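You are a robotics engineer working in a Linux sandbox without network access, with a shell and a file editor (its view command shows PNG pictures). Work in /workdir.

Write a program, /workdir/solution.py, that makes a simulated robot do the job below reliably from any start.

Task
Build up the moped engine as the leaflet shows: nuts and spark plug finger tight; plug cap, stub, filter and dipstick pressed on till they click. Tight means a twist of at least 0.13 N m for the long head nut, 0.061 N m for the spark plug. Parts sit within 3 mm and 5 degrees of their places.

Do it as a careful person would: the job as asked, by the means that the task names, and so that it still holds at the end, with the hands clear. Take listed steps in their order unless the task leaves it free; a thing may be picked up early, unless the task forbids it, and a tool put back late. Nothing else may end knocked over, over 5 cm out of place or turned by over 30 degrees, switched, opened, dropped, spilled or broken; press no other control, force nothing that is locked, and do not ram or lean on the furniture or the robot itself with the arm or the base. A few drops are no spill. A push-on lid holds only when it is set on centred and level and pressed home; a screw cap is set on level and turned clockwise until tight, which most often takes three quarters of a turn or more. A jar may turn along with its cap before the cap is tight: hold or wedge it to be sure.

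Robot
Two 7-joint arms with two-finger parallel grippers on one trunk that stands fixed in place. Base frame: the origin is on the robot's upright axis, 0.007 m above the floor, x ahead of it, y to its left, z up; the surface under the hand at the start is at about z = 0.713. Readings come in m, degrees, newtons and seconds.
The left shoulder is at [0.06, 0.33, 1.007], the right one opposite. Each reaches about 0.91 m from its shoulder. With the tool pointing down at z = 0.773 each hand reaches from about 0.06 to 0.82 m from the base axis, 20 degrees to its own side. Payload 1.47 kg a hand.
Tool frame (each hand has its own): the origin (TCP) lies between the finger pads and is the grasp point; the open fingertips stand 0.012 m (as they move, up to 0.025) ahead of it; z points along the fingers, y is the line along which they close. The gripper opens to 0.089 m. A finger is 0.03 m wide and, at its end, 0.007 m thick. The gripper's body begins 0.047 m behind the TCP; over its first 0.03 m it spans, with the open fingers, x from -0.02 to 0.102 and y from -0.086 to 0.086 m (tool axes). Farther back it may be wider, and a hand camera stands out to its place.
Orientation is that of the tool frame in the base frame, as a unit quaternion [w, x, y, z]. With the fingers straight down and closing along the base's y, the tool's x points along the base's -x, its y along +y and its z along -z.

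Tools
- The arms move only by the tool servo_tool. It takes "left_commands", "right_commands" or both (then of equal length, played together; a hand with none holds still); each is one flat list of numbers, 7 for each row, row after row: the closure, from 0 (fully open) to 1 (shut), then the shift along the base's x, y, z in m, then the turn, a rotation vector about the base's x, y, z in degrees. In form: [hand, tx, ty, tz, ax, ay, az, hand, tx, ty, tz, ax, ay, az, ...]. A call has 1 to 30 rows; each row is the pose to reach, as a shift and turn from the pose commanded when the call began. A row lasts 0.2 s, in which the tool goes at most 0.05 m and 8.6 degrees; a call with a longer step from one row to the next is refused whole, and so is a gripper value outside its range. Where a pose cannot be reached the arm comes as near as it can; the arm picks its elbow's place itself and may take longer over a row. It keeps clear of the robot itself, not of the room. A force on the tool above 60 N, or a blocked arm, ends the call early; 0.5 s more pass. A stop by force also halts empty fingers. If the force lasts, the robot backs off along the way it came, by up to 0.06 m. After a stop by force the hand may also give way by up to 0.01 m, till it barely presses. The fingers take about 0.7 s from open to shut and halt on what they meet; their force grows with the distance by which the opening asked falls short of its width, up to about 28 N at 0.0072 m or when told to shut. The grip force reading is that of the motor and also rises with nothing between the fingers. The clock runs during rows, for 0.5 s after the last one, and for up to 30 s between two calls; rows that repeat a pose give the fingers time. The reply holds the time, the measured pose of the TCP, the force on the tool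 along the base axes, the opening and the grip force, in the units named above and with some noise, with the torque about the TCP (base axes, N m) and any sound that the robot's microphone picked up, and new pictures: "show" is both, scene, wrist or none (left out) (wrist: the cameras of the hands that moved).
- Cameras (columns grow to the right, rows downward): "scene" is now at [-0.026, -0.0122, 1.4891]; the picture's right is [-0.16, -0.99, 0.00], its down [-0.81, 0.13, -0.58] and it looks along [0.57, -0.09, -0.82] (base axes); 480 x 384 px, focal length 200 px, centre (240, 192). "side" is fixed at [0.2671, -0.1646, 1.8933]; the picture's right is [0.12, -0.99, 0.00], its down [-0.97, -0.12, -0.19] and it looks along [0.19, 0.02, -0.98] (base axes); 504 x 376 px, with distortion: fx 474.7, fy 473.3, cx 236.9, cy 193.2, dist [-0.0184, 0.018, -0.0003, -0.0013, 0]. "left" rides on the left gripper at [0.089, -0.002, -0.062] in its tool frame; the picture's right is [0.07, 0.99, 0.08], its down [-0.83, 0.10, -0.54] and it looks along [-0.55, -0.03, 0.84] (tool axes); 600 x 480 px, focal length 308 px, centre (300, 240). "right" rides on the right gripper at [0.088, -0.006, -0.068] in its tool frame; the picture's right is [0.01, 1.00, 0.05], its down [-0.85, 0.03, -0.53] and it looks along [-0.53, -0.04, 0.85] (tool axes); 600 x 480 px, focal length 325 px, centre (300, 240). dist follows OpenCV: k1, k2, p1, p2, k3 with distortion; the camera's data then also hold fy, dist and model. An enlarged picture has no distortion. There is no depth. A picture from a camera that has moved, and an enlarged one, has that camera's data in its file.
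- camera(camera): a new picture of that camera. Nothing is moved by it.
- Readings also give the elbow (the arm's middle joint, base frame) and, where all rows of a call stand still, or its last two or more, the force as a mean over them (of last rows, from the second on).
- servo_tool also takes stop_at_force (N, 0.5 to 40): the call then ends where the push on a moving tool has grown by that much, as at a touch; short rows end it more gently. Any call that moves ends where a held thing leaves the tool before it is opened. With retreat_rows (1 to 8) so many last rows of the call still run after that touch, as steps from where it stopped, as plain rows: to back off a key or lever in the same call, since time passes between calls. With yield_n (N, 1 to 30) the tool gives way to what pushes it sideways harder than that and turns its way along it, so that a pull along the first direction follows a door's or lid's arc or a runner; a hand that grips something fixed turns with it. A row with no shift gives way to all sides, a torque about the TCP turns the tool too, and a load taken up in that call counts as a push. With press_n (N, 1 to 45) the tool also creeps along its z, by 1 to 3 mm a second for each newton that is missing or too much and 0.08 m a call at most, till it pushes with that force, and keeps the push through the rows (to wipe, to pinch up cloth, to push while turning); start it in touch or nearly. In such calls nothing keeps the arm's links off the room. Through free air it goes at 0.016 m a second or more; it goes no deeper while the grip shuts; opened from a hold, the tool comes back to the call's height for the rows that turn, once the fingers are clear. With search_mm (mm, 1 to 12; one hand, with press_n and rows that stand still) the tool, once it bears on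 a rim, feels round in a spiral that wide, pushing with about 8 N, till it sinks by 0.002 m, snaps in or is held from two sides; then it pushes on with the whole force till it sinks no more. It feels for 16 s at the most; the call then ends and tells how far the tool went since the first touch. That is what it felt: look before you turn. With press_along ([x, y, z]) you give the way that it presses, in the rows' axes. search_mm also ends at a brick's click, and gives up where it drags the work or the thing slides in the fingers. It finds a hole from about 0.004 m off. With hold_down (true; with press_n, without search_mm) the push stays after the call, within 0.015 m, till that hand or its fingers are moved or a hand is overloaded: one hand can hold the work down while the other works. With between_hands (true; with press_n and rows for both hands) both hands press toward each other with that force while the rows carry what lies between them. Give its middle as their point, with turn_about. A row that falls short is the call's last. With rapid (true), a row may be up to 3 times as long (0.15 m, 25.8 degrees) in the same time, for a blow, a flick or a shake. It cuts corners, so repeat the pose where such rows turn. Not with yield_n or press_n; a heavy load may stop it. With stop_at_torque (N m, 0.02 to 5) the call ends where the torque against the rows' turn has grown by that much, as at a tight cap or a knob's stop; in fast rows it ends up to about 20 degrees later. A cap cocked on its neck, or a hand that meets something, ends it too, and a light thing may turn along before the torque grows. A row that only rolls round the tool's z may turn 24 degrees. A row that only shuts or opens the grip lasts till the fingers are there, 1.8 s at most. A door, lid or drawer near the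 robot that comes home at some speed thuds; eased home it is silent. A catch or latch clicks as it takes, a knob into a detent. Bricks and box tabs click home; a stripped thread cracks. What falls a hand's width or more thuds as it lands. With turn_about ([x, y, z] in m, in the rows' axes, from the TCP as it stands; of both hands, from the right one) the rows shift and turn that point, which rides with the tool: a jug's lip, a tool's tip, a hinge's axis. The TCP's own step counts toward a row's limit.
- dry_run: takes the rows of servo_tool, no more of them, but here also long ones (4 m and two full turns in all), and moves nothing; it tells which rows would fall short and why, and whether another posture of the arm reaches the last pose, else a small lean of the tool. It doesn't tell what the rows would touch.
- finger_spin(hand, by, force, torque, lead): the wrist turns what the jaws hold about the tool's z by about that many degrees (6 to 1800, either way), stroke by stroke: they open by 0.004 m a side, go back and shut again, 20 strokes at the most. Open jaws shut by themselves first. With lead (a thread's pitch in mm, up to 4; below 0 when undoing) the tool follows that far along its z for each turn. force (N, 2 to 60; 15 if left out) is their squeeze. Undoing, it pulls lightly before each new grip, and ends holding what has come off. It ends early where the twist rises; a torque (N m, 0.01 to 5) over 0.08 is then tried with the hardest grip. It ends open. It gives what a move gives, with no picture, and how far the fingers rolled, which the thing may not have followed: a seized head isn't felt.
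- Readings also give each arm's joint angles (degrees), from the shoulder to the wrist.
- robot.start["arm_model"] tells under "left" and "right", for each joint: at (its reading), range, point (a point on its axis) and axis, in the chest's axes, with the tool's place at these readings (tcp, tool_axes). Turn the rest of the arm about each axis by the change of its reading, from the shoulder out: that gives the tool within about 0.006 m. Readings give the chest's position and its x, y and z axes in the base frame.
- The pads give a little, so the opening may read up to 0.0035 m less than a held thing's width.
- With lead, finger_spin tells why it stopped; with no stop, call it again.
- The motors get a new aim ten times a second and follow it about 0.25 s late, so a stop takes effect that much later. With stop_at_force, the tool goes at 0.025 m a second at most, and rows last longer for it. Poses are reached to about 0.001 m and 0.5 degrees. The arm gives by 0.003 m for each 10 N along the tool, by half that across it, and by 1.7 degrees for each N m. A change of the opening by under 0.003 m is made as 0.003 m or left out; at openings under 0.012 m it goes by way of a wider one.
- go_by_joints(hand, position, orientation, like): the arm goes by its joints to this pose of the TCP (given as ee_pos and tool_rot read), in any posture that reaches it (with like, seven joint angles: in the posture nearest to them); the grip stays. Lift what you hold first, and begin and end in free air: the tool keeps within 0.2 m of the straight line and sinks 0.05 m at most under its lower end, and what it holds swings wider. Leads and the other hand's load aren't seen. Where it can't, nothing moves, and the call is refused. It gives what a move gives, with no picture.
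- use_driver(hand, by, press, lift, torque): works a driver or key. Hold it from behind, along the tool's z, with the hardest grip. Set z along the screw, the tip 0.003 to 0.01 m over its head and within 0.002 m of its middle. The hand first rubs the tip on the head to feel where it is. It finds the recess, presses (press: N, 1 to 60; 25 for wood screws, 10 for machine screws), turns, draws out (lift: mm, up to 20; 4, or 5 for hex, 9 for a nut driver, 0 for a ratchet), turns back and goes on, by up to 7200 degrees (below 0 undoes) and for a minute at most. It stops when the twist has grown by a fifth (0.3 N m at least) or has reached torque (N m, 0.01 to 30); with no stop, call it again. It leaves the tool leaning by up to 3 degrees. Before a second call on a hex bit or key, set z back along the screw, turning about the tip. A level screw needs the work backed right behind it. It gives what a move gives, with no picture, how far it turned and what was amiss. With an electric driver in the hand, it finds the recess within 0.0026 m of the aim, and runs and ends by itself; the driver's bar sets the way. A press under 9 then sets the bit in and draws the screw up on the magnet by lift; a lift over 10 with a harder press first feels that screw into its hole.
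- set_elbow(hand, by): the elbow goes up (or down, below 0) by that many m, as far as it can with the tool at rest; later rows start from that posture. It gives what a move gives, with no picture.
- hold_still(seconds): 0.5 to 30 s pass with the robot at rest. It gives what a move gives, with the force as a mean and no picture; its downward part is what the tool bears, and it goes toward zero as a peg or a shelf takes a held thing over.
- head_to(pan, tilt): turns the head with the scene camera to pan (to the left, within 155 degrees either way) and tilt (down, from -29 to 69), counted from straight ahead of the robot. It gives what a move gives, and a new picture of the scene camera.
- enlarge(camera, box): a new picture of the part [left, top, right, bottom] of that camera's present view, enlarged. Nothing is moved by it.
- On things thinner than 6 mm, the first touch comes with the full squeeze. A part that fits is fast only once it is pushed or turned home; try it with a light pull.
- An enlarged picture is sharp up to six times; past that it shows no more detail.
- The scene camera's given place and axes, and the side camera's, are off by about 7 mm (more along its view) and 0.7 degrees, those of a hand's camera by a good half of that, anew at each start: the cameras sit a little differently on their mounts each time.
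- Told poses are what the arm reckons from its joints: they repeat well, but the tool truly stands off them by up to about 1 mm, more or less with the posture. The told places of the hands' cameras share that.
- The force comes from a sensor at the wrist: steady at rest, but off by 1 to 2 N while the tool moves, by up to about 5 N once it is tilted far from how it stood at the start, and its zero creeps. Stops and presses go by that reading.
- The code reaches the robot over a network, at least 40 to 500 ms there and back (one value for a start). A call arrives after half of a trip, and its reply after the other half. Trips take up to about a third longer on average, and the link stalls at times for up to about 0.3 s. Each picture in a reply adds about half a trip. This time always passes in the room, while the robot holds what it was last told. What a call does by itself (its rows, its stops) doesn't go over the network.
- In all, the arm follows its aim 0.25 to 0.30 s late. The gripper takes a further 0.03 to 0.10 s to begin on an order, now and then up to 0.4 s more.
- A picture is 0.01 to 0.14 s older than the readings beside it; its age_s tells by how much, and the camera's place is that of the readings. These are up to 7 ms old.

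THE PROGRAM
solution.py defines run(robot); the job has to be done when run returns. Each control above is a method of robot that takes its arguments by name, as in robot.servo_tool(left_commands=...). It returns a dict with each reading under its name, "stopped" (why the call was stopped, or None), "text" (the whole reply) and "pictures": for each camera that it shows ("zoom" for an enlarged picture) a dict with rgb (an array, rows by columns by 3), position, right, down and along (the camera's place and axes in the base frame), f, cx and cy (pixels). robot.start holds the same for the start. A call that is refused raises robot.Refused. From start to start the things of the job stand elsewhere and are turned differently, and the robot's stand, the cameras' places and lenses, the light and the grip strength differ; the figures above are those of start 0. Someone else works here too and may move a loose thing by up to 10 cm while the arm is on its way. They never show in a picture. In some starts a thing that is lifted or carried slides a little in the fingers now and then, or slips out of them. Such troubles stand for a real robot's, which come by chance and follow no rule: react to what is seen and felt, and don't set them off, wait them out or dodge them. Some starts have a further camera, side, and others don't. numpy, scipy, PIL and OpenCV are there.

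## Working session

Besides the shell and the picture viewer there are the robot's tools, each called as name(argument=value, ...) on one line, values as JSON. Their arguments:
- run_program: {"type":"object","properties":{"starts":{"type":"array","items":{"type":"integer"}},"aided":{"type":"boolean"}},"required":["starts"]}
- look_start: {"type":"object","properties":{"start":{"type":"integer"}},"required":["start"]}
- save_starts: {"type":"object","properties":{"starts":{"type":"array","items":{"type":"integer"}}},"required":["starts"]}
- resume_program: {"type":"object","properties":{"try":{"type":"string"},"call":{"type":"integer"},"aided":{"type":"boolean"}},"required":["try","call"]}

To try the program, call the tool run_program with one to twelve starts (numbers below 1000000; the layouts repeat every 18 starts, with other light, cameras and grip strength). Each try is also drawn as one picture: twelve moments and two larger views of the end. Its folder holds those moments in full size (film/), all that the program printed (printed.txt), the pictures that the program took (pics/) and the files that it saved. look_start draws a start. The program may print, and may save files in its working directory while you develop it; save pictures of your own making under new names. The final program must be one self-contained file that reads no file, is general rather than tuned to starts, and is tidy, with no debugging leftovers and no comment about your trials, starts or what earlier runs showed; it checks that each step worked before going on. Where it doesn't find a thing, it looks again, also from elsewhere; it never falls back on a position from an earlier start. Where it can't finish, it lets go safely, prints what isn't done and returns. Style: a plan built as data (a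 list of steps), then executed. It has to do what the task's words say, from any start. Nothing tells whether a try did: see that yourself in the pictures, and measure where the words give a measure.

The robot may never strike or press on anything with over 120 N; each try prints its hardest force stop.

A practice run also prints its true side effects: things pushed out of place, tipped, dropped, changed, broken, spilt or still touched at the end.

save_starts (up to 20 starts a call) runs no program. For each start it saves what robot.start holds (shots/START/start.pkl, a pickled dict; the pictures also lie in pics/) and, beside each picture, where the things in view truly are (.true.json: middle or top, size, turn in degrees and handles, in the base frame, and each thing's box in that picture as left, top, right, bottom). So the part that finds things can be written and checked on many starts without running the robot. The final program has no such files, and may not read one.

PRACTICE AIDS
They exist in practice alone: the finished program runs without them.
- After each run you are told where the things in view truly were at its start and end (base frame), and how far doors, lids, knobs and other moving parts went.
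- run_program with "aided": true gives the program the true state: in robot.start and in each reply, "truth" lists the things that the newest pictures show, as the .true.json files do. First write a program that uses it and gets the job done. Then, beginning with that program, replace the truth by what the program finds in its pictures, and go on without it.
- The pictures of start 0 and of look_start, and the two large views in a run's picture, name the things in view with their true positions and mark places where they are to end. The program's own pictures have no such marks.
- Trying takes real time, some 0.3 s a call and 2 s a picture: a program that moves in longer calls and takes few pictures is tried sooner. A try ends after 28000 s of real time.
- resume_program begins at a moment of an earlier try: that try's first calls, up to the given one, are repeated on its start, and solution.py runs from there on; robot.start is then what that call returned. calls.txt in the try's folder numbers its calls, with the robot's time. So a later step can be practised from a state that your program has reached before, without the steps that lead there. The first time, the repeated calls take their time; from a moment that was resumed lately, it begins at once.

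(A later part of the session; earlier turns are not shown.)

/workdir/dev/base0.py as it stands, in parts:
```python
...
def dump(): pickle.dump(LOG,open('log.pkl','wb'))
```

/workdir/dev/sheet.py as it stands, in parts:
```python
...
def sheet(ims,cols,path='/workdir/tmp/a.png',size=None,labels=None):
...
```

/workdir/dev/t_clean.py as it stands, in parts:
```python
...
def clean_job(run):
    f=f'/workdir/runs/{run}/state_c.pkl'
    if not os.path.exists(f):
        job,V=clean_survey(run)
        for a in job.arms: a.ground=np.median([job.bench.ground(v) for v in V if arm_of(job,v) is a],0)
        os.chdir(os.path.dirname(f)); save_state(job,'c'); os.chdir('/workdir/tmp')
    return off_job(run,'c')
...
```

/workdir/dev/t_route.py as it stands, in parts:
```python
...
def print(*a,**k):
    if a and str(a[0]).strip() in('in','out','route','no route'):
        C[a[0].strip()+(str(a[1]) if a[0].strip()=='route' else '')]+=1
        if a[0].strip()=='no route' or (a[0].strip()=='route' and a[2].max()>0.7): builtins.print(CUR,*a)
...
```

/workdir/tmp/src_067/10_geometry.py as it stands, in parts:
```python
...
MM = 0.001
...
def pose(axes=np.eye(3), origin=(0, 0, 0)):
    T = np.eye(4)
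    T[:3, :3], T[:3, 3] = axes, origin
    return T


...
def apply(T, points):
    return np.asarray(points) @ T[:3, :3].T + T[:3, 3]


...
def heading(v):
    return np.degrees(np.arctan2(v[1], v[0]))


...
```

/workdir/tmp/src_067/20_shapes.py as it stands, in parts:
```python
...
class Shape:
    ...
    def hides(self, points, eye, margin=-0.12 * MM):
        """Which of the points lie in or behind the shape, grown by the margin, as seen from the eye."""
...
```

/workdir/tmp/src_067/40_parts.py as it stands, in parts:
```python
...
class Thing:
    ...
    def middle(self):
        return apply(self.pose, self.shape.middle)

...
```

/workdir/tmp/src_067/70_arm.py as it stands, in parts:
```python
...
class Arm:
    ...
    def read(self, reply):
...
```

```bash
cd /workdir && sed -n 279,397p src/90_job.py; cat src/80_plan.py
```

```text
    def sight_part(self, arm, part):
        """Corrects the pose of the part that the hand is over, unless something hides it. Returns the correction."""
        view, screens = arm.look(part.middle + grid(*[part.shape.radius + 0.005] * 2)), self.bench.fixtures
        fit = search(part.shape, [part.pose], grid(4 * MM, 0.5 * MM), [view], 0.5 * MM, screens, 200)[0]
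        fit = refine(part.shape, fit.pose, [view], (2, 2, 0.2, 0, 0, 5), 1.5 * MM, screens)
        note("hover", part, fit, [view])  #D
        if fit.score > 0.38 - 0.06 * min(self.setbacks, 3):
            correction, part.pose = fit.pose @ inv(part.pose), fit.pose
            return correction
        if self.bench.hidden_share(part, view.eye) > 0.5:
            return np.eye(4)
        raise Trouble(f"the {part.kind.name} has been moved")

    def pick(self, arm, part, grasp, hold):
        bench, width = self.bench, hold.width * self.bench.size
        self.turn_to(arm).set_gap(width + OPENING)
        arm.travel(*pick_way(grasp))
        grasp = self.sight_part(arm, part) @ grasp
        arm.move(grasp @ shift(-0.03 * Z))
        if arm.feel(raised(grasp, 3 * MM)):
            tips = [(0, side * (width / 2 + OPENING), fingertip(width)) for side in (-1, 1)]
            bench.keep_off(apply(grasp, tips), part.top)
        else:
            self.shut_on(arm, part, grasp, hold)
            print("  gripped", round(arm.gap / bench.size, 1), ((arm.tool - grasp)[:3, 3] / MM).round(1))  #D
            if (3 * MM if hold.skew and not part.is_flat else width - 4 * MM) < arm.gap < width + 4 * MM:
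                self.rest = part.pose
                arm.take(part)
                arm.grip[1, 3] -= apply(arm.grip, hold.heights[0] * bench.size * Z)[1]
                on_engine = part.bottom > bench.height + 0.05
                if not arm.feel(raised(arm.tool, 0.03 + on_engine * max(bench.engine.top - part.bottom, 0)), 20):
                    return
            arm.held = None
            arm.set_gap(width + OPENING)
        arm.move(grasp @ shift(-0.06 * Z))
        raise Trouble(f"the fingers did not get the {part.kind.name}")

    def measure_grip(self, arm):
        """Sees how the part sits in the fingers, and tells whether it has slid."""
        part, axes = arm.held, arm.tool[:3, :3]
        view = arm.look(part.middle + grid(*[0.7 * part.shape.radius + 5 * MM] * 2, (X, Y, Z)))
        screens, pads = self.bench.fixtures, apply(arm.tool, (fingertip(arm.gap) - 5 * MM) * Z)
        rolled, guesses = [part.pose @ roll for roll in rolls(part.kind)], [part.pose]

        def slid(fit):
            return min(norm(apply(fit.pose - T, part.shape.corners), axis=1).max() for T in rolled) / MM

        for tilts, reach in (([0], 0), ([0], 4 * MM), (range(-21, 22, 3), 4 * MM), (range(-21, 22, 3), 10 * MM)):
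            poses = [about(pads, turn(axes[:, 1], by)) @ T for by in tilts for T in rolled]
            offsets = grid(reach, 0.8 * MM, axes.T[::2])[:, None] + grid(0.8 * MM, 0.4 * MM, [axes[:, 1]])
            rough = search(part.shape, poses, offsets.reshape(-1, 3), [view], 0.4 * MM, screens, 200)
            guesses += [fit.pose for fit in rough[:3]]
        fits = [refine(part.shape, T, [view], (1, 0.3, 1, 1, 3, 1), 1.5 * MM, screens, axes) for T in guesses]
        fit = max(fits, key=lambda fit: fit.score - 0.018 * slid(fit) + 0.02 * (fit is fits[0]))
        note("grip", part, fit, [view], arm.tool)  #D
        if fit.score < 0.35 + 0.01 * slid(fit):
            return False
        arm.grip, part.pose = inv(arm.tool) @ fit.pose, fit.pose
        return slid(fit) > 2.5

    def put_down(self, arm, places):
        """Sets the held part down at the easiest of the places."""
        part = arm.held
        self.measure_grip(arm)
        ways = [pick_way(raised(place, by) @ inv(arm.grip)) for by in (2 * MM, 10 * MM) for place in places]
        k, = self.easiest(arm.costs(ways, arm.gap + OPENING, [part]) + np.repeat([0, 1], len(places)))
        place = places[k % len(places)]
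        arm.travel(raised(ways[k][-1], 0.04), ways[k][-1])
        self.measure_grip(arm)
        arm.feel(raised(place, -5 * MM) @ inv(arm.grip), speed=0.015)
        arm.release()
        part.pose = place
        arm.move(pick_way(arm.tool)[0])

    def holds(self, part, hold):
        """The holds that will do to put the part on, the best first: a gasket may be held anywhere round its edge."""
        yield hold
        if part.is_flat:
            for depth, lean in ((3.5, hold.lean), (PINCH, 42), (PINCH, 30)):
                hold = hold._replace(offsets=(0, -13, 13, -22, 22), depth=depth, lean=lean)
                yield hold
                yield hold._replace(width=np.ptp(part.shape.corners[:, 0]) / self.bench.size, skew=90)

    def makeshift_holds(self, part, hold):
        """Holds at the part's middle, from all sides, that will do to get it out of a corner."""
        for skew in (0, 90, 30, -30, 60, -60):
            hold = hold._replace(heights=[part.shape.middle[2] / self.bench.size], lean=55, skew=skew)
            closing = next(self.grasps(part, hold))[0][:3, 1]
            width = np.ptp(apply(part.pose, part.shape.corners) @ closing)
            if width + OPENING < FULL_GAP:
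                yield hold._replace(width=width / self.bench.size)

    def handy_places(self, part, step, seats):
        """Bare places on the table from which the part, resting as it does, is easy to take to its seat."""
        gap, places = step.hold.width * self.bench.size + OPENING, self.bench.free_places(part, part.pose)
        grasps = [family[0] for family in self.grasps(part, step.hold)]
        handy = inv(part.pose) @ min(grasps, key=lambda grasp: awkwardness(grasp, part, seats[0]))
        onward = np.min([arm.costs([pick_way(T) for T in places @ handy], gap, [part])
                         + arm.costs([self.seat_way(step, T) for T in seats @ handy], gap, [part]).min()
                         for arm in self.arms], 0)
        return places[np.argsort(onward)[:12]]

    def set_aside(self, part, step, seats):
        """Moves a part that lies awkwardly to a handier place; one that has tumbled is turned toward upright."""
        rests = [part.pose]
        if part.tilt > step.hold.lean + 45:
            tilts = sorted({side * tilt for tilt, _ in part.kind.rests for side in (1, -1)}, key=abs)
            rests = [turn(Y, tilt) for tilt in tilts]
            if part.is_squat and part.tilt < 110:
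                rests.insert(1, turn(np.cross(part.pose[:3, 2], Z), part.tilt - 45) @ part.pose)
        choices = [self.handy_places(part, step, seats) if angle(rest[2, :3], part.pose[2, :3]) < 8
                   else self.bench.free_places(part, rest)[:36] for rest in rests]
        for places, hold in itertools.product(choices, (step.hold, *self.makeshift_holds(part, step.hold))):
            cost, arm, grasp, _ = self.choose(part, hold, places, pick_way, 0.6)
            if arm:
                print("  aside", round(angle(places[0][:3, 2], Z)), hold.skew, round(cost, 2), arm.name, round(angle(grasp[:3, 2], -Z)))  #D
                self.pick(arm, part, grasp, hold)
                return self.put_down(arm, places)
# ---------------------------------------------------------------- the plan (mm in the engine's frame)

# How a part is held: at which heights, how wide it is there, how far the fingertips reach past that,
# how far the hand may lean, how hard it may push (N), how far it is turned from the part's sides (degrees),
# and how far it may be off the part's middle.
Hold = namedtuple("Hold", "heights width depth lean push skew offsets", defaults=[8, 0, [0]])

# A part is slid down the studs by level fingers, so far open along the engine and across it.
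Slide = namedtuple("Slide", "gaps")

# A part is pushed down the studs by the fingertips, that far apart, on its top, which lies at that height.
Push = namedtuple("Push", "height gap")

# A part is screwed with the fingertips at that height on it, on a thread of that pitch, up to that twist (N m).
Screw = namedtuple("Screw", "height pitch torque")

# A part is pressed on its top, which lies at that height, till it clicks.
Press = namedtuple("Press", "height")

# seat: where the part ends; mouth: the height at which it meets what it goes onto;
# loose: how far above its seat it is guided well enough to be let go; fasten: what is done to it then.
Step = namedtuple("Step", "kind hold seat mouth loose fasten", defaults=[None])

PLAN = [
    Step(BASE_GASKET, Hold([0.75], 58, 5, 30), (0, 0, DECK), STUD_TOP, 60, Slide((52, 56.5))),
    Step(BARREL, Hold([58], 60, 8, 30, 16), (0, 0, 101.5), STUD_TOP, 2, Push(66, 44)),
    Step(HEAD_GASKET, Hold([0.75], 58, 4, 20), (0, 0, 167.5), STUD_TOP, 9, Push(1.5, 44)),
    Step(HEAD, Hold([14], 60, 7, 30), (0, 0, 169), STUD_TOP, 2, Push(22, 20)),
    *(Step(WASHER, Hold([2], 15.3, 3.8, 10), (*stud, 191), STUD_TOP, 12) for stud in STUDS),
    *(Step(NUT, Hold([16, 20], 15, 7, 55), (*stud, 195), STUD_TOP, 8, Screw(11, 1, 0.2)) for stud in STUDS),
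    Step(PLUG, Hold([48, 54], 12, 7, 55), (0, 0, 179), 191, 7, Screw(46, 1.25, 0.12)),
    Step(CAP, Hold([18, 24], 20.4, 9, 55), (0, 0, 228), 238, 4, Press(44)),
    Step(STUB, Hold([16], 36, 4, 30), (*INTAKE, 80.4), CASE_TOP, 4, Press(29)),
    Step(DIPSTICK, Hold([40, 46], 21.2, 8, 55), (*OIL_HOLE, 60), CASE_TOP, 10, Press(49)),
    Step(FILTER, Hold([34], 43.8, 9, 30), (*INTAKE, 99.8), 109.4, 4, Press(46)),
]

# Tool poses from which the left hand surveys the table, as x, y, z, yaw and lean; the right hand mirrors them.
SURVEY = [(0.36, 0.42, 1.05, 180, 35), (0.6, 0.42, 1.05, 180, 35), (0.66, 0.12, 1.08, 180, 38),
          (0.38, 0.1, 1.05, 180, 28), (0.5, 0.2, 1.05, 100, 10), (0.45, 0.24, 1.08, 20, 5),
          (0.5, 0.22, 1.05, 260, 0), (0.58, 0.03, 1.08, 230, 20)]
```

```bash
cd /workdir; stat -c '%n | changed %z' runs/066_start46 runs/067_* runs/067_start162/film.png
```

```text
runs/066_start46 | changed 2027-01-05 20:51:55.305375518 +0000
runs/067_start155 | changed 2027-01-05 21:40:40.505515360 +0000
runs/067_start156 | changed 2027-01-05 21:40:05.389513682 +0000
runs/067_start157 | changed 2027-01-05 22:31:41.741661707 +0000
runs/067_start158 | changed 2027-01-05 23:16:27.093790083 +0000
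runs/067_start159 | changed 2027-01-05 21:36:55.453504602 +0000
runs/067_start160 | changed 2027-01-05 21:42:33.733520773 +0000
runs/067_start161 | changed 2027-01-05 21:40:05.365513681 +0000
runs/067_start162 | changed 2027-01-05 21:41:34.249517930 +0000
runs/067_start162/film.png | changed 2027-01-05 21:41:34.173517926 +0000
```

```bash
cd /workdir && cmp solution.py tmp/clean_067.py && printf 'def run(robot):\n    print(robot.start["time_s"])\n' > solution.py && echo stub-in-place
```

```text
stub-in-place
```

resume_program(try="067_start158", call=1)

```text
start 158: the program ran to its end; ended at 1 s after 0 calls; force stops 0; side effects: none; picture: runs/068_start158/film.png
truly, at the start (base frame, m): base gasket middle [0.443, 0.157, 0.728], turned 63.0 degrees; finned cylinder barrel middle [0.384, 0.432, 0.744], turned -21.0 degrees; copper head gasket middle [0.467, 0.254, 0.728], turned 80.0 degrees; cylinder head middle [0.545, 0.335, 0.727], turned -7.0 degrees; thick washer middle [0.402, -0.2, 0.729], turned 96.0 degrees; thick washer middle [0.393, -0.245, 0.729], turned 67.0 degrees; thick washer middle [0.382, -0.289, 0.729], turned -122.0 degrees; thick washer middle [0.373, -0.336, 0.729], turned 94.0 degrees; long head nut middle [0.47, -0.285, 0.718], turned 136.0 degrees; long head nut middle [0.434, -0.323, 0.718], turned 175.0 degrees; long head nut middle [0.395, -0.067, 0.718], turned 17.0 degrees; long head nut middle [0.461, -0.209, 0.718], turned -136.0 degrees; spark plug middle [0.744, -0.413, 0.72], turned 105.0 degrees; spark plug cap middle [0.56, -0.371, 0.721], turned -83.0 degrees; intake stub middle [0.615, -0.088, 0.731], turned -172.0 degrees; air filter middle [0.452, -0.417, 0.734], turned -77.0 degrees
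truly, at the end (base frame, m): base gasket middle [0.443, 0.157, 0.728], turned 63.0 degrees; finned cylinder barrel middle [0.384, 0.432, 0.744], turned -21.0 degrees; copper head gasket middle [0.467, 0.254, 0.728], turned 80.0 degrees; cylinder head middle [0.545, 0.335, 0.727], turned -7.0 degrees; thick washer middle [0.402, -0.2, 0.729], turned 96.0 degrees; thick washer middle [0.393, -0.245, 0.729], turned 67.0 degrees; thick washer middle [0.382, -0.289, 0.729], turned -122.0 degrees; thick washer middle [0.373, -0.336, 0.729], turned 94.0 degrees; long head nut middle [0.47, -0.285, 0.718], turned 136.0 degrees; long head nut middle [0.434, -0.323, 0.718], turned 175.0 degrees; long head nut middle [0.395, -0.067, 0.718], turned 17.0 degrees; long head nut middle [0.461, -0.209, 0.718], turned -136.0 degrees; spark plug middle [0.744, -0.413, 0.72], turned 105.0 degrees; spark plug cap middle [0.56, -0.371, 0.721], turned -83.0 degrees; intake stub middle [0.615, -0.088, 0.731], turned -172.0 degrees; air filter middle [0.452, -0.417, 0.734], turned -77.0 degrees
1.2
```

```bash
cd /workdir && cp tmp/clean_067.py solution.py && wc -l solution.py
```

```text
2175 solution.py
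```

save_starts(starts=[157,158])

```text
shots/157: start.pkl, pics/000_scene.true.json, pics/000_right.true.json, pics/000_left.true.json, pics/000_side.true.json
shots/158: start.pkl, pics/000_scene.true.json, pics/000_right.true.json, pics/000_left.true.json, pics/000_side.true.json
```

```bash
cd /workdir && cat dev/t_clean.py; cat src/40_parts.py
```

```text
"""survey of a clean run, from its pictures"""
exec(open('/workdir/dev/sv.py').read())
def clean_survey(run):
    job=off_job('054_start121',0); b=job.bench=Bench()
    F=sorted(glob.glob(f'/workdir/runs/{run}/pics/*.json'),key=lambda f:int(os.path.basename(f).split('_')[0]))
    F=[f for f in F[:min(k for k,f in enumerate(F) if 'zoom' in f)] if '/000_' not in f]
    p=pic([f for f in F if 'scene' in f][1]); ov=View(p,told_pose(p)); b.find_table(ov); V=[]; spots=[]
    st=pickle.load(open(f'/workdir/shots/{run.split("start")[1]}/start.pkl','rb'))
    for a in job.arms:
        a.bench=b; w,x,y,z=st[a.name+'_tool_rot']; T=pose(Rotation.from_quat([x,y,z,w]).as_matrix(),st[a.name+'_ee_pos'])
        a.mounts=[inv(T)@told_pose(st['pictures'][a.name])]*20; a.fix=np.eye(4)
        own=run_views(run,job,[f for f in F if a.name in os.path.basename(f)]); c,s=calibrate(own); a.adjust(own,c); spots+=list(s); V+=own
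    b.find_engine(V,np.array(spots)); b.find_leaflet(ov,V); b.find_table(ov,V); b.find_kit(V)
    return job,V

def clean_job(run):
    f=f'/workdir/runs/{run}/state_c.pkl'
    if not os.path.exists(f):
        job,V=clean_survey(run)
        for a in job.arms: a.ground=np.median([job.bench.ground(v) for v in V if arm_of(job,v) is a],0)
        os.chdir(os.path.dirname(f)); save_state(job,'c'); os.chdir('/workdir/tmp')
    return off_job(run,'c')
def mount_upto(job,n):
    b=job.bench
    for step in PLAN[:n]:
        p=[p for p in b.all_of(step.kind) if p not in b.mounted][0]; p.pose=job.seat(step); b.mounted.append(p)
def view_at(run,job,k,gap=0.06,hand=None):
    f=glob.glob(f'/workdir/runs/{run}/pics/{k:03d}_*.json')[0]; p=pic(f); zoom='zoom' in f
    a=job.arms['left' in (hand or '')+os.path.basename(f)]
    return View(p,told_pose(p)@a.fix,[Thing(finger_shape(gap if zoom else FULL_GAP),told_pose(p)@inv(a.mount))],a.ground if zoom else None)
def draw(v,items,screens=()):
    im=np.ascontiguousarray(v.rgb).copy()
    for (shape,T),col in zip(items,[(0,255,0),(255,0,255),(255,255,0),(0,255,255)]):
        for u,w in outline(shape,T,v,400,screens)[1]: cv2.circle(im,(int(u),int(w)),1,col,-1)
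    return im
exec(open('/workdir/dev/sheet.py').read())
# ---------------------------------------------------------------- the kit (mm, at its nominal size)

STUDS = [(-24, -22), (24, 22), (-24, 22), (24, -22)]
STUD_TOP, DECK, CASE_TOP = 207.5, 100, 90
INTAKE, BARE_CASE, OIL_HOLE = (86, 0), (113, 0), (140, 0)
PEGS, PEG_TOP, RIB_TOP = [(0, -69), (0, -23), (0, 23), (0, 69)], 16, 15.6
BARREL_FINS = [block(96, 60, z, z + 2.6, 11.6) for z in np.arange(13.4, 63, 6.7)]
HEAD_FINS = [block(2.3, w, 7, 32, at=(s * x, 0)) for s in (-1, 1) for x, w in ((36.5, 55), (41.5, 51), (46.5, 45.4))]


def holes(bore, radius, z):
    """The mouths of a bore and of the holes for the studs; those at a part's foot face down."""
    return [mouth[::1 if z else -1] for mouth in (disc(bore, z, 48), *(disc(radius, z, at=stud) for stud in STUDS))]


ENGINE = dict(
    solids=[block(235, 140, 0, 4, at=(57.5, 0)), block(122, 65.3, 89, CASE_TOP, at=(95, 0)),
            block(68.4, 61.5, 85, 99), lathe((17.8, DECK), (17.8, 142.4), (17.2, 143.4)),
            *(lathe((2.7, DECK), (2.7, 192), (3, 192), (3, 206), (2, STUD_TOP), sides=16, at=s) for s in STUDS)],
    bulk=[block(202, 63, 4, 89, at=(61, 0)), block(32, 80, 4, 13, at=(118, 0)),
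          apply(shift(0, 0, 50) @ turn(X, 90), lathe((38, -52), (38, 53), (33, 58))),
          apply(shift(119, 0, 50) @ turn(X, 90), lathe((22, 32), (22, 46), sides=12))],
    marks=[disc(11.9, CASE_TOP, at=INTAKE), disc(4.3, CASE_TOP, at=OIL_HOLE),
           *(disc(4.9, 6, 16, (x, y)) for x in (-48, 163) for y in (-58, 58))])

# hue: None for bare metal; period: the turn (degrees) after which it looks alike, 0 if it is round;
# ring: radius and height of the round edge that gives it away when it stands; face: those of a circle of its hue;
# rests: the ways it may be found, as its tilt and the height of what it rests on.
Kind = namedtuple("Kind", "name hue period ring face rests drawing")

BASE_GASKET = Kind("base gasket", 175, 180, (20, 1.5), (24, 1.5), [(0, RIB_TOP), (0, 0), (0, 7)], dict(
    solids=[block(68.1, 58.1, 0, 1.5, 5.3)], marks=holes(20, 4, 1.5)))
HEAD_GASKET = Kind("copper head gasket", 43, 180, (20, 1.5), (24, 1.5), [(0, RIB_TOP), (0, 0), (0, 7)], dict(
    solids=[block(64.1, 58.1, 0, 1.5, 5.3)], marks=holes(20, 4, 1.5)))
BARREL = Kind("cylinder barrel", None, 180, (19.6, 66), (25, 66), [(0, 0), (90, 0), (180, 0)], dict(
    solids=[block(96.2, 60.1, 61, 62.9, 11.6)], bulk=[block(62, 60, 0, 66, 5.4), block(95, 59.5, 10, 61, 12)],
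    marks=[*holes(19.6, 3.9, 66), slab(62.2, 60.1, 66, 5.4)], tipped=dict(
        solids=[block(67.5, 60, 0, 8, 5.4), *BARREL_FINS, block(62, 60, 63, 66, 5.4)], bulk=[lathe((24, 6), (24, 63))],
        marks=[*holes(19.6, 3.9, 66), *holes(19.6, 3.9, 0)], tipped=dict(
            solids=[block(67.5, 60, 0, 8, 5.4), BARREL_FINS[0]], bulk=[block(95, 59.5, 16, 63, 12)],
            marks=holes(19.6, 3.9, 0)))))
HEAD = Kind("cylinder head", None, 180, (7, 22), (14, 22), [(0, 0), (90, 0), (180, 0)], dict(
    solids=HEAD_FINS, bulk=[block(66, 60, 0, 22, 6), block(95.4, 60, 2, 5, 10)],
    marks=[*holes(7.1, 3.9, 22), slab(66.1, 60.1, 22, 6), slab(95.6, 60.1, 5, 10)], tipped=dict(
        solids=[block(95.6, 60, 0, 6, 10), block(66, 60, 11.5, 14, 6), block(66, 60, 19, 22, 6), *HEAD_FINS],
        bulk=[lathe((20, 6), (20, 19))], marks=[*holes(7.1, 3.9, 22), *holes(7.1, 3.9, 0)])))
WASHER = Kind("washer", 62, 0, (7.65, 4), (6, 4), [(0, 0), (0, 5), (0, PEG_TOP), (90, 0)], dict(
    solids=[lathe((7.65, 0), (7.65, 4))], marks=[disc(4.1, 4)]))
NUT = Kind("head nut", None, 60, (6.8, 22), (2, 13), [(90, 0), (0, 0), (90, 5)], dict(
    solids=[lathe((7.5, 0), (7.5, 22.1), sides=6), lathe((6.3, 21.5), (5.75, 24.6), (3.3, 26.5))],
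    marks=[disc(3.3, 0)[::-1]]))
PLUG = Kind("spark plug", None, 0, (6, 59), (2, 42), [(95, 0), (0, 0), (0, 6)], dict(
    solids=[lathe((5.6, 0), (6.5, 1), (6.5, 13), (9.5, 13), (9.5, 16)), lathe((6, 24), (6, 59), (2.7, 59), (2.7, 66))],
    bulk=[lathe((10, 16), (10, 24))]))
CAP = Kind("plug cap", 24, 0, (7, 43), (4, 22), [(90, 0), (0, 0), (180, 0)], dict(
    solids=[lathe((10.2, 0), (10.2, 29.8), (7.5, 34), (7.5, 41.8), (6, 44))], marks=[disc(8, 0)[::-1]]))
DIPSTICK = Kind("dipstick", 238, 0, (10, 48), (4, 40), [(90, 0), (0, 6), (180, 0)], dict(
    solids=[lathe((2.4, 0), (3.45, 2), (3.45, 18.6), (4.75, 21.9), (4.75, 30), (10.6, 30), (10.6, 47.2), (9, 49))]))
STUB = Kind("intake stub", None, 0, (6.9, 29), (14, 19), [(0, 0), (0, 6), (40, 0), (134, 0), (90, 0), (180, 0)], dict(
    solids=[lathe((7, 0), (11.9, 4.9), (11.9, 9.6), (18, 9.6), (18, 19.4), (9.9, 19.4), (9.9, 25), (8.8, 29))],
    marks=[disc(6.9, 29)]))
FILTER = Kind("air filter", None, 0, (21.9, 46), (10, 46), [(0, 0), (90, 0), (180, 0)], dict(
    solids=[lathe((14, 0), (14, 15.4), (21.9, 15.4), (21.9, 46))]))

DRILLED_BLOCK = Kind("drilled block", 47, 180, None, (10, 17), [(0, 0), (90, 0)], dict(solids=[block(40, 115, 0, 17)]))
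CUBE = Kind("wooden cube", 47, 90, None, (13, 36), [(0, 0)], dict(solids=[block(35.5, 35.5, 0, 35.5)]))
PEG_BOARD = Kind("peg board", 47, 180, None, (10, 5), [(0, 0)], dict(
    solids=[block(32, 180, 0, 5)], bulk=[lathe((5, 5), (5, PEG_TOP), sides=12, at=peg) for peg in PEGS],
    marks=[disc(7.65, PEG_TOP + 4, at=peg) for peg in PEGS]))
GASKET_REST = Kind("gasket rest", 47, 180, None, (12, 6), [(0, 0)], dict(
    solids=[block(40, 193, 0, 6), *(block(32, 8, 6, RIB_TOP, at=(0, y)) for y in (-80, -27, 27, 80))]))

# What is on the bench, and how many of each; the plainer to see, the earlier it is looked for.
KIT = [(BARREL, 1), (BASE_GASKET, 1), (HEAD_GASKET, 1), (GASKET_REST, 1), (HEAD, 1), (FILTER, 1), (PEG_BOARD, 1),
       (WASHER, 4), (DRILLED_BLOCK, 1), (CUBE, 1), (CAP, 1), (DIPSTICK, 1), (PLUG, 1), (STUB, 1), (NUT, 4)]

LEAFLET = dict(solids=[apply(turn(Y, 25), block(3, 420, 0, 310))], bulk=[block(190, 420, 0, 3, at=(95, 0))])
TABLE = dict(bulk=[block(700, 1200, -30, 0)], marks=[slab(700, 1200, 0)])
WALLS = dict(bulk=[block(3000, 1000, -1000, 2000, at=(0, 1095)), block(1000, 3000, -1000, 2000, at=(845, 0))])
STAND = dict(bulk=[block(400, 960, 0, 745, at=(-40, 0)), lathe((35, 0), (35, 1550), at=(-60, 0)),
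                   *(lathe((62, 700), (62, 900), at=(60, y)) for y in (-330, 330))])


class Thing:
    """Something in the room: its shape and where it was last seen. A part has a kind, too."""

    def __init__(self, shape, at, kind=None):
        self.shape, self.pose, self.kind = shape, at, kind

    @property
    def middle(self):
        return apply(self.pose, self.shape.middle)

    @property
    def top(self):
        return apply(self.pose, self.shape.corners)[:, 2].max()

    @property
    def bottom(self):
        return apply(self.pose, self.shape.corners)[:, 2].min()

    @property
    def tilt(self):
        return angle(self.pose[:3, 2], Z)

    @property
    def is_flat(self):
        return self.shape.middle[2] < MM

    @property
    def is_squat(self):
        """Whether it falls onto its base when it is let go half way over."""
        return self.shape.middle[2] < 0.6 * self.shape.corners[:, 1].max()

    @property
    def is_rack(self):
        return self.kind and not self.kind.ring

    def distance(self, points):
        return self.shape.distance(apply(inv(self.pose), points))

    def lies_in(self, other):
        """Whether its upper end is within the other thing, so that they cannot both be there."""
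        height = self.shape.corners[:, 2].max()
        return other.distance(apply(self.pose, [0.85 * height * Z]))[0] < min(height / 2, 2 * MM)

    def hides(self, points, eye, margin):
        back = inv(self.pose)
        return self.shape.hides(apply(back, points), apply(back, eye), margin)


def is_casting(kind):
    return kind is BARREL or kind is HEAD


def attitudes(kind, *tilts):
    """The ways that such a thing may rest, at these tilts or at any: a casting may lie on its side or its end."""
    return [turn(Y, tilt) @ turn(Z, spin) for tilt in tilts or sorted({tilt for tilt, _ in kind.rests})
            for spin in ((90, 0) if tilt == 90 and is_casting(kind) else (0,))]


def rolls(kind):
    """The turns about its own axis that such a part may take in the fingers or on its seat, if they show."""
    return [turn(Z, by) for by in (range(-30, 30, 5) if kind is NUT else [0])]


def resting(shape, turned, level=0):
    """The pose of a shape that rests, so turned, at that level with its middle over the origin."""
    T = pose(turned[:3, :3]) @ shift(-shape.middle)
    return raised(T, level - Thing(shape, T).bottom)
```

```bash
cd /workdir && cat dev/sv.py | head -40; cat dev/sheet.py; cat dev/off.py | head -50; python - <<'E'
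import json,glob
for f in glob.glob('/workdir/shots/158/pics/*.true.json'):
    d=json.load(open(f))
    for t in (d if isinstance(d,list) else d.get('things',d)):
        if 'stub' in str(t) or 'crank' in str(t): print(f[-22:],t)
E
```

```text
"""survey views and bench of a run"""
exec(open('/workdir/dev/off.py').read())
import json
KINDS={k.name:k for k in globals().values() if isinstance(k,Kind)}
TRUE={'base gasket':'base gasket','cylinder barrel':'finned cylinder barrel','copper head gasket':'copper head gasket','cylinder head':'cylinder head','washer':'thick washer','head nut':'long head nut','spark plug':'spark plug','plug cap':'spark plug cap','intake stub':'intake stub','air filter':'air filter','dipstick':'oil dipstick','drilled block':'drilled wooden block','wooden cube':'dipstick block','peg board':'washer peg board','gasket rest':'gasket rest'}
def pic(f):
    d=json.load(open(f)); d['rgb']=cv2.imread(f[:-5]+'.png')[...,::-1].copy(); return d
def run_views(run,job,files):
    V=[]
    for f in files:
        a=job.arms['left' in os.path.basename(f)]; p=pic(f)
        V.append(View(p,told_pose(p)@a.fix,[Thing(finger_shape(FULL_GAP),told_pose(p)@inv(a.mount))]))
    return V
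def survey_of(run):
    job=off_job(run,0); F=sorted(glob.glob(f'/workdir/runs/{run}/pics/*.json'),key=lambda f:int(os.path.basename(f).split('_')[0]))
    F=F[:min(k for k,f in enumerate(F) if 'zoom' in f)]
    return job,run_views(run,job,[f for f in F if ('left' in f or 'right' in f) and '/000_' not in f])
def truth_of(run):
    s=int(run.split('start')[1])%18+18
    return pickle.load(open('/workdir/data/truths.pkl','rb'))[s]
RUNS=[r.split('/')[-2] for r in sorted(glob.glob('/workdir/runs/0*/state_0.pkl')) if r.split('/')[-2]>'025']
def load_note(f):
    d=pickle.load(open(f,'rb')); d['V']=[View(v,v['camera'],[Thing(finger_shape(round(v['gap'],4)),v['tool'])]) for v in d['views']]; return d
def arm_of(job,v): return min(job.arms,key=lambda a:norm(v.screens[0].pose@a.mount@a.fix-v.camera))
import numpy as np, cv2
def sheet(ims,cols,path='/workdir/tmp/a.png',size=None,labels=None):
    if size: ims=[cv2.resize(i,size,interpolation=cv2.INTER_AREA if size[0]<i.shape[1] else cv2.INTER_CUBIC) for i in ims]
    h=max(i.shape[0] for i in ims); w=max(i.shape[1] for i in ims); rows=-(-len(ims)//cols)
    W=np.zeros((rows*h,cols*w,3),np.uint8)
    for k,i in enumerate(ims):
        if i.ndim==2: i=np.dstack([i]*3)
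        i=np.ascontiguousarray(i).copy()
        if labels: cv2.putText(i,str(labels[k]),(4,16),0,0.5,(255,255,0),1,cv2.LINE_AA)
        W[k//cols*h:k//cols*h+i.shape[0],k%cols*w:k%cols*w+i.shape[1]]=i
    cv2.imwrite(path,W[...,::-1])
"""offline job from a saved state"""
import glob,pickle,sys,time,os
exec(''.join(open(f).read() for f in sorted(glob.glob('/workdir/src/*.py'))))
os.chdir('/workdir/tmp'); STATE=None
exec(open('/workdir/dev/harness.py').read()); del print
def off_job(run,k,right=None,left=None):
    st=pickle.load(open(f'/workdir/runs/{run}/state_{k}.pkl','rb'))
    class R:
        class Refused(Exception): pass
        def hold_still(s,seconds):
            d={}
            for h in('left','right'):
                d.update({h+'_joint angles':[3,-53,0,126.5,0,106.5,3],h+'_wrist_force':[0,0,0],h+'_torque':[0,0,0],h+'_finger_gap':.066,h+'_tool_rot':[0,1,0,0],h+'_ee_pos':[.24,.32 if h=='left' else -.32,1.15]})
            return d
    job=load_state(R(),st); DEV['job']=job
    for a,j in zip(job.arms,(right,left)):
        def swing(goal,a=a):
            a.joints=np.array(goal,float); a.aim=a.tool=a.chain.forward(a.joints[None])[0][0]; a.trail.append(a.joints.round())
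        a.swing=swing; a.trail=[]
        if j is not None: a.swing(j)
    return job
ics/000_side.true.json {'name': 'intake stub', 'centre': [0.615, -0.088, 0.731], 'size': [0.036, 0.036, 0.029], 'yaw': -172.0, 'tilt': 0, 'foot_top_z': [0.716, 0.745], 'box': [222, 223, 234, 236]}
cs/000_scene.true.json {'name': 'intake stub', 'centre': [0.615, -0.088, 0.731], 'size': [0.036, 0.036, 0.029], 'yaw': -172.0, 'tilt': 0, 'foot_top_z': [0.716, 0.745]}
cs/000_right.true.json {'name': 'intake stub', 'centre': [0.615, -0.088, 0.731], 'size': [0.036, 0.036, 0.029], 'yaw': -172.0, 'tilt': 0, 'foot_top_z': [0.716, 0.745], 'box': [377, 291, 386, 307]}
ics/000_left.true.json {'name': 'intake stub', 'centre': [0.615, -0.088, 0.731], 'size': [0.036, 0.036, 0.029], 'yaw': -172.0, 'tilt': 0, 'foot_top_z': [0.716, 0.745]}
```

```bash
cd /workdir && cat > dev/t_158.py <<'E'
exec(open('/workdir/dev/t_clean.py').read())
run='067_start158'
job=clean_job(run); b=job.bench
print(b.height,b.size,b.engine.pose[:3,3].round(3),heading(b.engine.pose[:,0]))
for p in b.parts: print(p.kind.name,p.middle.round(3),round(p.tilt))
P=np.array([0.615,-0.088,0.731])
print('in engine',(apply(inv(b.engine.pose),P)/b.size).round(1), 'leaflet',(apply(inv(b.leaflet.pose),P)/MM).round(1))
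F=sorted(glob.glob(f'/workdir/runs/{run}/pics/*.json'),key=lambda f:int(os.path.basename(f).split('_')[0]))
out=[]
for f in F:
    d=json.load(open(f))
    c=np.array(d['position']); R=np.array([d['right'],d['down'],d['along']]); q=R@(P-c)
    if q[2]<=0: continue
    u=d['f']*q[0]/q[2]+d['cx']; v=d['f']*q[1]/q[2]+d['cy']
    if 20<u<580 and 20<v<460 and not b.engine.hides(P[None],c,-MM)[0]: out.append((os.path.basename(f)[:-5],int(u),int(v),round(d['f']/q[2]/1000,2)))
print(len(out)); print(out[:12]); print([o for o in out if 'zoom' in o[0]][:40])
pickle.dump(out,open('/workdir/tmp/o158.pkl','wb'))
E
OMP_NUM_THREADS=1 timeout 550 python dev/t_158.py 2>&1 | tail -40
```

```text
0.7111368149359818 0.0010074005702111984 [0.545 0.048 0.711] -86.37870258607032
cylinder barrel [0.384 0.432 0.744] 0
base gasket [0.444 0.157 0.727] 0
copper head gasket [0.468 0.253 0.727] 0
gasket rest [0.456 0.205 0.719] 0
cylinder head [0.545 0.335 0.727] 0
air filter [ 0.452 -0.417  0.734] 0
peg board [ 0.387 -0.268  0.719] 0
washer [ 0.372 -0.336  0.729] 0
washer [ 0.392 -0.245  0.729] 0
washer [ 0.401 -0.2    0.729] 0
washer [ 0.382 -0.291  0.729] 0
drilled block [ 0.573 -0.237  0.72 ] 0
wooden cube [ 0.663 -0.333  0.729] 0
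plug cap [ 0.56  -0.372  0.721] 90
dipstick [ 0.656 -0.458  0.722] 90
spark plug [ 0.743 -0.414  0.72 ] 95
intake stub [ 0.615 -0.088  0.726] 0
head nut [ 0.395 -0.067  0.718] 90
head nut [ 0.434 -0.323  0.718] 90
head nut [ 0.461 -0.209  0.718] 90
head nut [ 0.471 -0.286  0.718] 90
in engine [139.1  60.3  19.7] leaflet [ -72.9 -151.3   15.3]
216
[('000_side', 224, 232, np.float64(0.33)), ('010_right', 62, 114, np.float64(0.7)), ('014_right', 37, 284, np.float64(0.75)), ('016_right', 263, 345, np.float64(0.71)), ('021_right', 373, 91, np.float64(0.85)), ('027_right', 192, 230, np.float64(0.72)), ('029_right', 297, 192, np.float64(0.71)), ('042_left', 473, 347, np.float64(0.73)), ('045_left', 461, 93, np.float64(0.76)), ('053_left', 424, 328, np.float64(0.61)), ('055_left', 390, 283, np.float64(0.69)), ('085_zoom', 344, 94, np.float64(1.28))]
[('085_zoom', 344, 94, np.float64(1.28)), ('086_zoom', 398, 437, np.float64(1.63)), ('092_zoom', 367, 283, np.float64(1.64)), ('687_zoom', 288, 210, np.float64(7.72)), ('716_zoom', 142, 183, np.float64(7.69)), ('719_zoom', 156, 184, np.float64(7.62)), ('873_zoom', 154, 141, np.float64(7.76)), ('876_zoom', 169, 139, np.float64(7.68)), ('1037_zoom', 175, 264, np.float64(6.1)), ('1041_zoom', 175, 261, np.float64(6.12)), ('1054_zoom', 368, 120, np.float64(5.29)), ('1057_zoom', 559, 127, np.float64(5.33)), ('1153_zoom', 95, 279, np.float64(3.64)), ('1420_zoom', 272, 151, np.float64(6.11)), ('1423_zoom', 271, 153, np.float64(6.1)), ('1541_zoom', 464, 183, np.float64(4.24)), ('1544_zoom', 316, 177, np.float64(4.26)), ('1776_zoom', 315, 143, np.float64(6.55)), ('1779_zoom', 306, 144, np.float64(6.52)), ('1948_zoom', 148, 186, np.float64(7.68)), ('1951_zoom', 162, 187, np.float64(7.62)), ('2099_zoom', 550, 23, np.float64(4.14)), ('2103_zoom',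 323, 72, np.float64(7.59)), ('2106_zoom', 330, 71, np.float64(7.66)), ('2149_zoom', 565, 427, np.float64(4.13))]
```

```bash
cd /workdir && python - <<'E'
exec(open('/workdir/dev/sheet.py').read())
n=['687','716','719','873','876','1037','1041','1054','1420','1544','1776','2106']
sheet([cv2.imread(f'/workdir/runs/067_start158/pics/{k}_zoom.png')[...,::-1] for k in n],4,size=(340,272),labels=n)
E
grep -n -E "press_n" runs/067_start158/calls.txt | cut -c1-110 | tail -12; head -3 runs/067_start158/calls.txt | cut -c1-200
```

```text
1 1.2 s head_to
2 5.6 s go_by_joints
3 9.4 s go_by_joints
```

View /workdir/tmp/a.png

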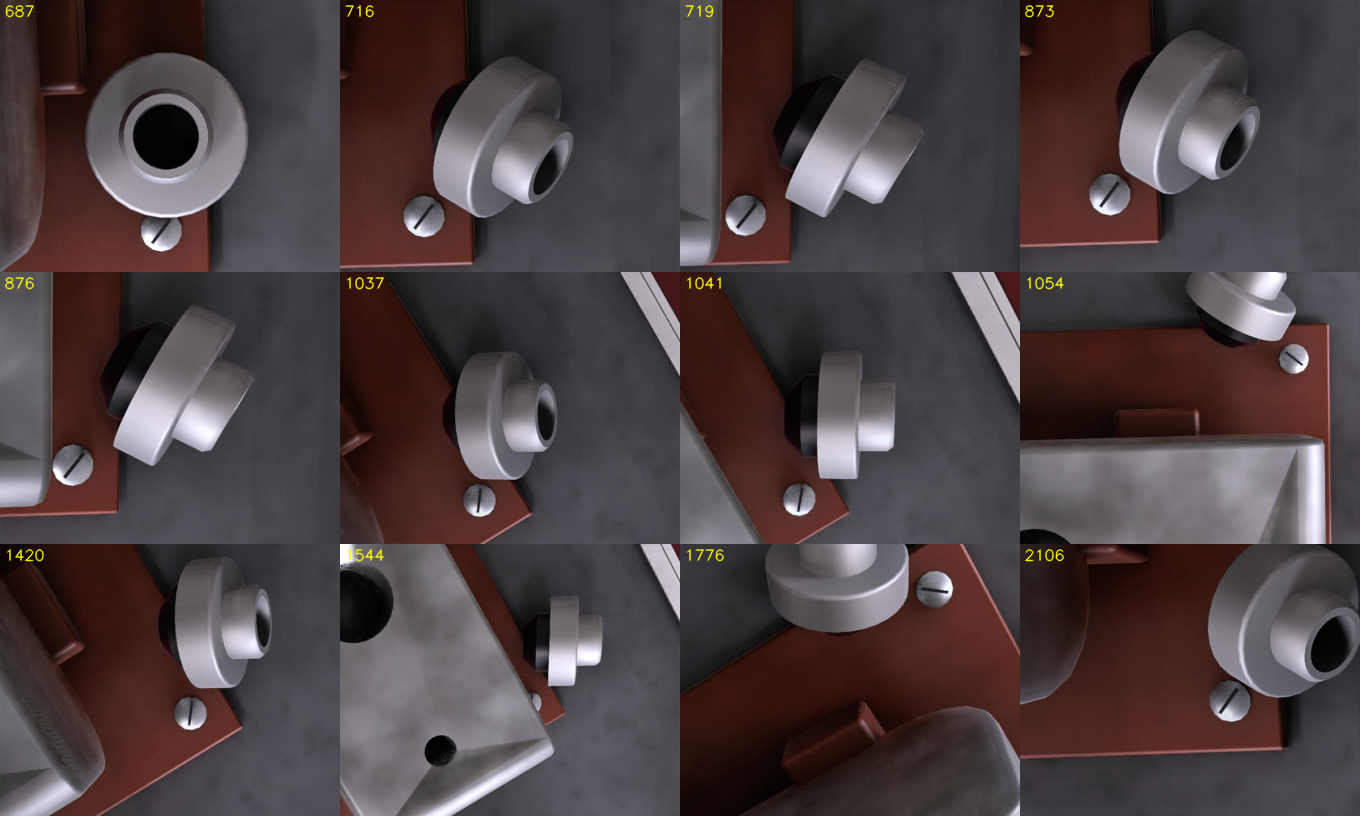

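```bash
cd /workdir && ls runs/067_start158/pics | grep png | sort -n | awk -F_ '$1>=680 && $1<=725' | tr '\n' ' '; echo; sed -n 640,690p runs/067_start158/calls.txt | cut -c1-60 | awk '{printf "%s:%s:%s ", $1,$2,$4}'; cat src/35_fitting.py
```

```text
683_zoom.png 687_zoom.png 700_zoom.png 703_zoom.png 706_right.png 709_right.png 712_right.png 716_zoom.png 719_zoom.png 722_zoom.png 725_zoom.png 
640:2022.9:go_by_joints 641:2023.9:servo_tool 642:2024.2:enlarge 643:2029.0:go_by_joints 644:2031.3:servo_tool 645:2031.6:camera 646:2033.7:go_by_joints 647:2034.7:servo_tool 648:2035.0:camera 649:2036.7:go_by_joints 650:2037.7:servo_tool 651:2038.0:camera 652:2056.7:servo_tool 653:2058.5:go_by_joints 654:2059.5:servo_tool 655:2059.8:enlarge 656:2061.6:go_by_joints 657:2062.7:servo_tool 658:2063.0:enlarge 659:2068.2:go_by_joints 660:2070.1:servo_tool 661:2070.4:enlarge 662:2072.3:go_by_joints 663:2073.3:servo_tool 664:2073.6:enlarge 665:2077.7:go_by_joints 666:2078.8:servo_tool 667:2079.1:enlarge 668:2081.0:go_by_joints 669:2082.0:servo_tool 670:2082.3:enlarge 671:2086.9:servo_tool 672:2090.5:go_by_joints 673:2093.8:go_by_joints 674:2094.1:camera 675:2097.1:go_by_joints 676:2099.7:go_by_joints 677:2100.0:camera 678:2102.5:go_by_joints 679:2102.7:camera 680:2104.8:go_by_joints 681:2105.1:camera 682:2109.0:go_by_joints 683:2109.3:camera 684:2112.1:go_by_joints 685:2112.4:camera 686:2118.5:go_by_joints 687:2118.7:camera 688:2121.7:go_by_joints 689:2121.9:camera 690:2125.7:go_by_joints # ---------------------------------------------------------------- fitting shapes to pictures

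Fit = namedtuple("Fit", "pose score growth")


def outline(shape, T, view, count, screens=()):
    """Points of a shape's edges that a view shows: in the base frame, in pixels, and the edges' normals there."""
    drawn = (shape, shape.tipped, shape.tipped.tipped)[round(1 - T[2, 2])]
    points, directions = drawn.contour(apply(inv(T), view.eye), count)
    points, directions = apply(T, points), directions @ T[:3, :3].T
    seen = view.sees(points, screens)
    points, pixels = points[seen], view.project(points[seen])
    along = unit(view.project(points + 0.1 * MM * directions[seen]) - pixels)
    return points, pixels, along[:, ::-1] * (1, -1)


def nearest_edges(view, pixels, normals, reach):
    """How far along each normal the picture has an edge (pixels), and how clear that edge is (0 to 1)."""
    step = max(0.6, reach / 12)
    offsets = np.arange(-np.ceil(reach / step) - 2, np.ceil(reach / step) + 3) * step
    across = pixels[:, None] + offsets[:, None] * normals[:, None]
    aside = np.linspace(-3, 3, 5)[:, None, None, None] * (normals[:, None, ::-1] * (1, -1))
    profile = sample(view.smooth, across + aside).mean(0)
    slope = norm(profile[:, 2:] - profile[:, :-2], axis=2) / (2 * step)
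    before, here, after = slope[:, :-2], slope[:, 1:-1], slope[:, 2:]
    clarity = here ** 2 / (here ** 2 + view.grain ** 2)
    merit = clarity * here ** 0.4 * np.exp(-1.5 * (offsets[2:-2] / reach) ** 2) * ((here >= before) & (here > after))
    best = np.arange(len(pixels)), merit.argmax(1)
    vertex = (after - before)[best] / np.maximum(2 * (2 * here - before - after)[best], 1e-9)
    return offsets[2:-2][best[1]] + step * vertex.clip(-1, 1), clarity[best] * (merit[best] > 0)


def doubled(normals):
    return np.c_[normals[:, 0] ** 2 - normals[:, 1] ** 2, 2 * normals[:, 0] * normals[:, 1]]


def agreement(view, pixels, normals):
    """For each point, how well the picture's edges run the way that the normals ask (-1 to 1)."""
    return np.sum(sample(view.edges, pixels) * doubled(normals), 1)


def likeness(shape, T, views, screens=(), count=300):
    """The share of a shape's edges that the views bear out; little counts if most of it is hidden."""
    values = np.concatenate([agreement(v, *outline(shape, T, v, count, screens)[1:]) for v in views])
    return values.sum() / max(len(values), 50 * len(views))


def by_evenness(shape, fit, views, screens):
    """The fit, marked down if the views bear out only its edges of one direction, as any straight line would."""
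    weakest = []
    for view in views:
        _, pixels, normals = outline(shape, fit.pose, view, 300, screens)
        if len(pixels) > 20:
            weights = (normals @ disc(1, 0, 24)[:, :2].T) ** 4
            weakest.append(min(agreement(view, pixels, normals) @ weights / (weights.sum(0) + 1)))
    evenness = np.mean(weakest or [0]) / max(fit.score, 0.1)
    return fit._replace(score=fit.score * np.interp(evenness, (0, 0.55), (0.6, 1)))


def refine(shape, T, views, slack, reach=2.5 * MM, screens=(), axes=np.eye(3), growth=0.0, count=300):
    """Moves a shape onto the pictures' edges. Slack is how far it may shift (mm) and turn (degrees) by the axes."""
    spread = np.r_[np.multiply(slack[:3], MM), np.radians(slack[3:]), growth]
    moved, size = np.zeros(7), 1.0
    for window in np.r_[reach, np.geomspace(reach, 0.45 * MM, 6), 0.45 * MM]:
        centre, rows, misses = apply(T, shape.middle), [np.eye(7)], [-moved]
        for view in views:
            points, pixels, normals = outline(shape, T, view, count, screens)
            if len(points) < 3:
                continue
            span = max(window / view.pixel_size(centre), 1.8)
            miss, clarity = nearest_edges(view, pixels, normals, span)
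            motions = [*axes.T[:, None], *np.cross(axes.T[:, None], points - centre), points - T[:3, 3]]
            rates = np.array([np.sum((view.project(points + 1e-5 * m) - pixels) * normals, 1) / 1e-5 for m in motions])
            noise = np.hypot(0.8, 0.25 * MM / view.pixel_size(centre))
            weight = np.sqrt(clarity / (1 + (3 * miss / span) ** 2)) / noise
            rows.append(rates.T * spread * weight[:, None])
            misses.append(miss * weight)
        step = np.linalg.lstsq(np.concatenate(rows), np.concatenate(misses), rcond=None)[0]
        moved += step
        step = step * spread
        size *= 1 + step[6]
        change = pose(Rotation.from_rotvec(axes @ step[3:6]).as_matrix(), axes @ step[:3])
        T = about(centre, change) @ T @ pose(np.eye(3) * (1 + step[6]))
    return Fit(pose(T[:3, :3] / size, T[:3, 3]), likeness(shape, T, views, screens, max(count, 300)), size)


def search(shape, poses, offsets, views, blur, screens=(), count=90):
    """Tries each pose at each offset; returns the poses at their best offsets as fits, the likeliest first."""
    scores, counted = np.zeros((len(poses), len(offsets))), np.zeros(len(poses))
    for view in views:
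        field = view.blurred_edges(np.clip(round(2 * np.log2(blur / view.pixel_size(poses[0][:3, 3]))) / 2, -1, 5))
        lens = view.lens
        moves = (offsets @ lens).T.astype(np.float32)
        for k, T in enumerate(poses):
            points, _, normals = outline(shape, T, view, count, screens)
            if len(points):
                u, v, w = (m[:, None] + p for m, p in zip(moves, ((points - view.eye) @ lens).T.astype(np.float32)))
                found = cv2.remap(field, u / w, v / w, cv2.INTER_NEAREST).reshape(len(offsets), -1)
                scores[k] += found @ doubled(normals).ravel().astype(np.float32)
                counted[k] += len(points)
    scores /= np.maximum(counted, 0.2 * count * len(views))[:, None]
    return [Fit(shift(offsets[scores[k].argmax()]) @ poses[k], scores[k].max(), 1) for k in np.argsort(-scores.max(1))]


def grid(reach, step, axes=(X, Y)):
    line = np.arange(-round(reach / step), round(reach / step) + 1) * step
    return np.array(list(itertools.product(line, repeat=len(axes)))) @ np.array(axes)
```

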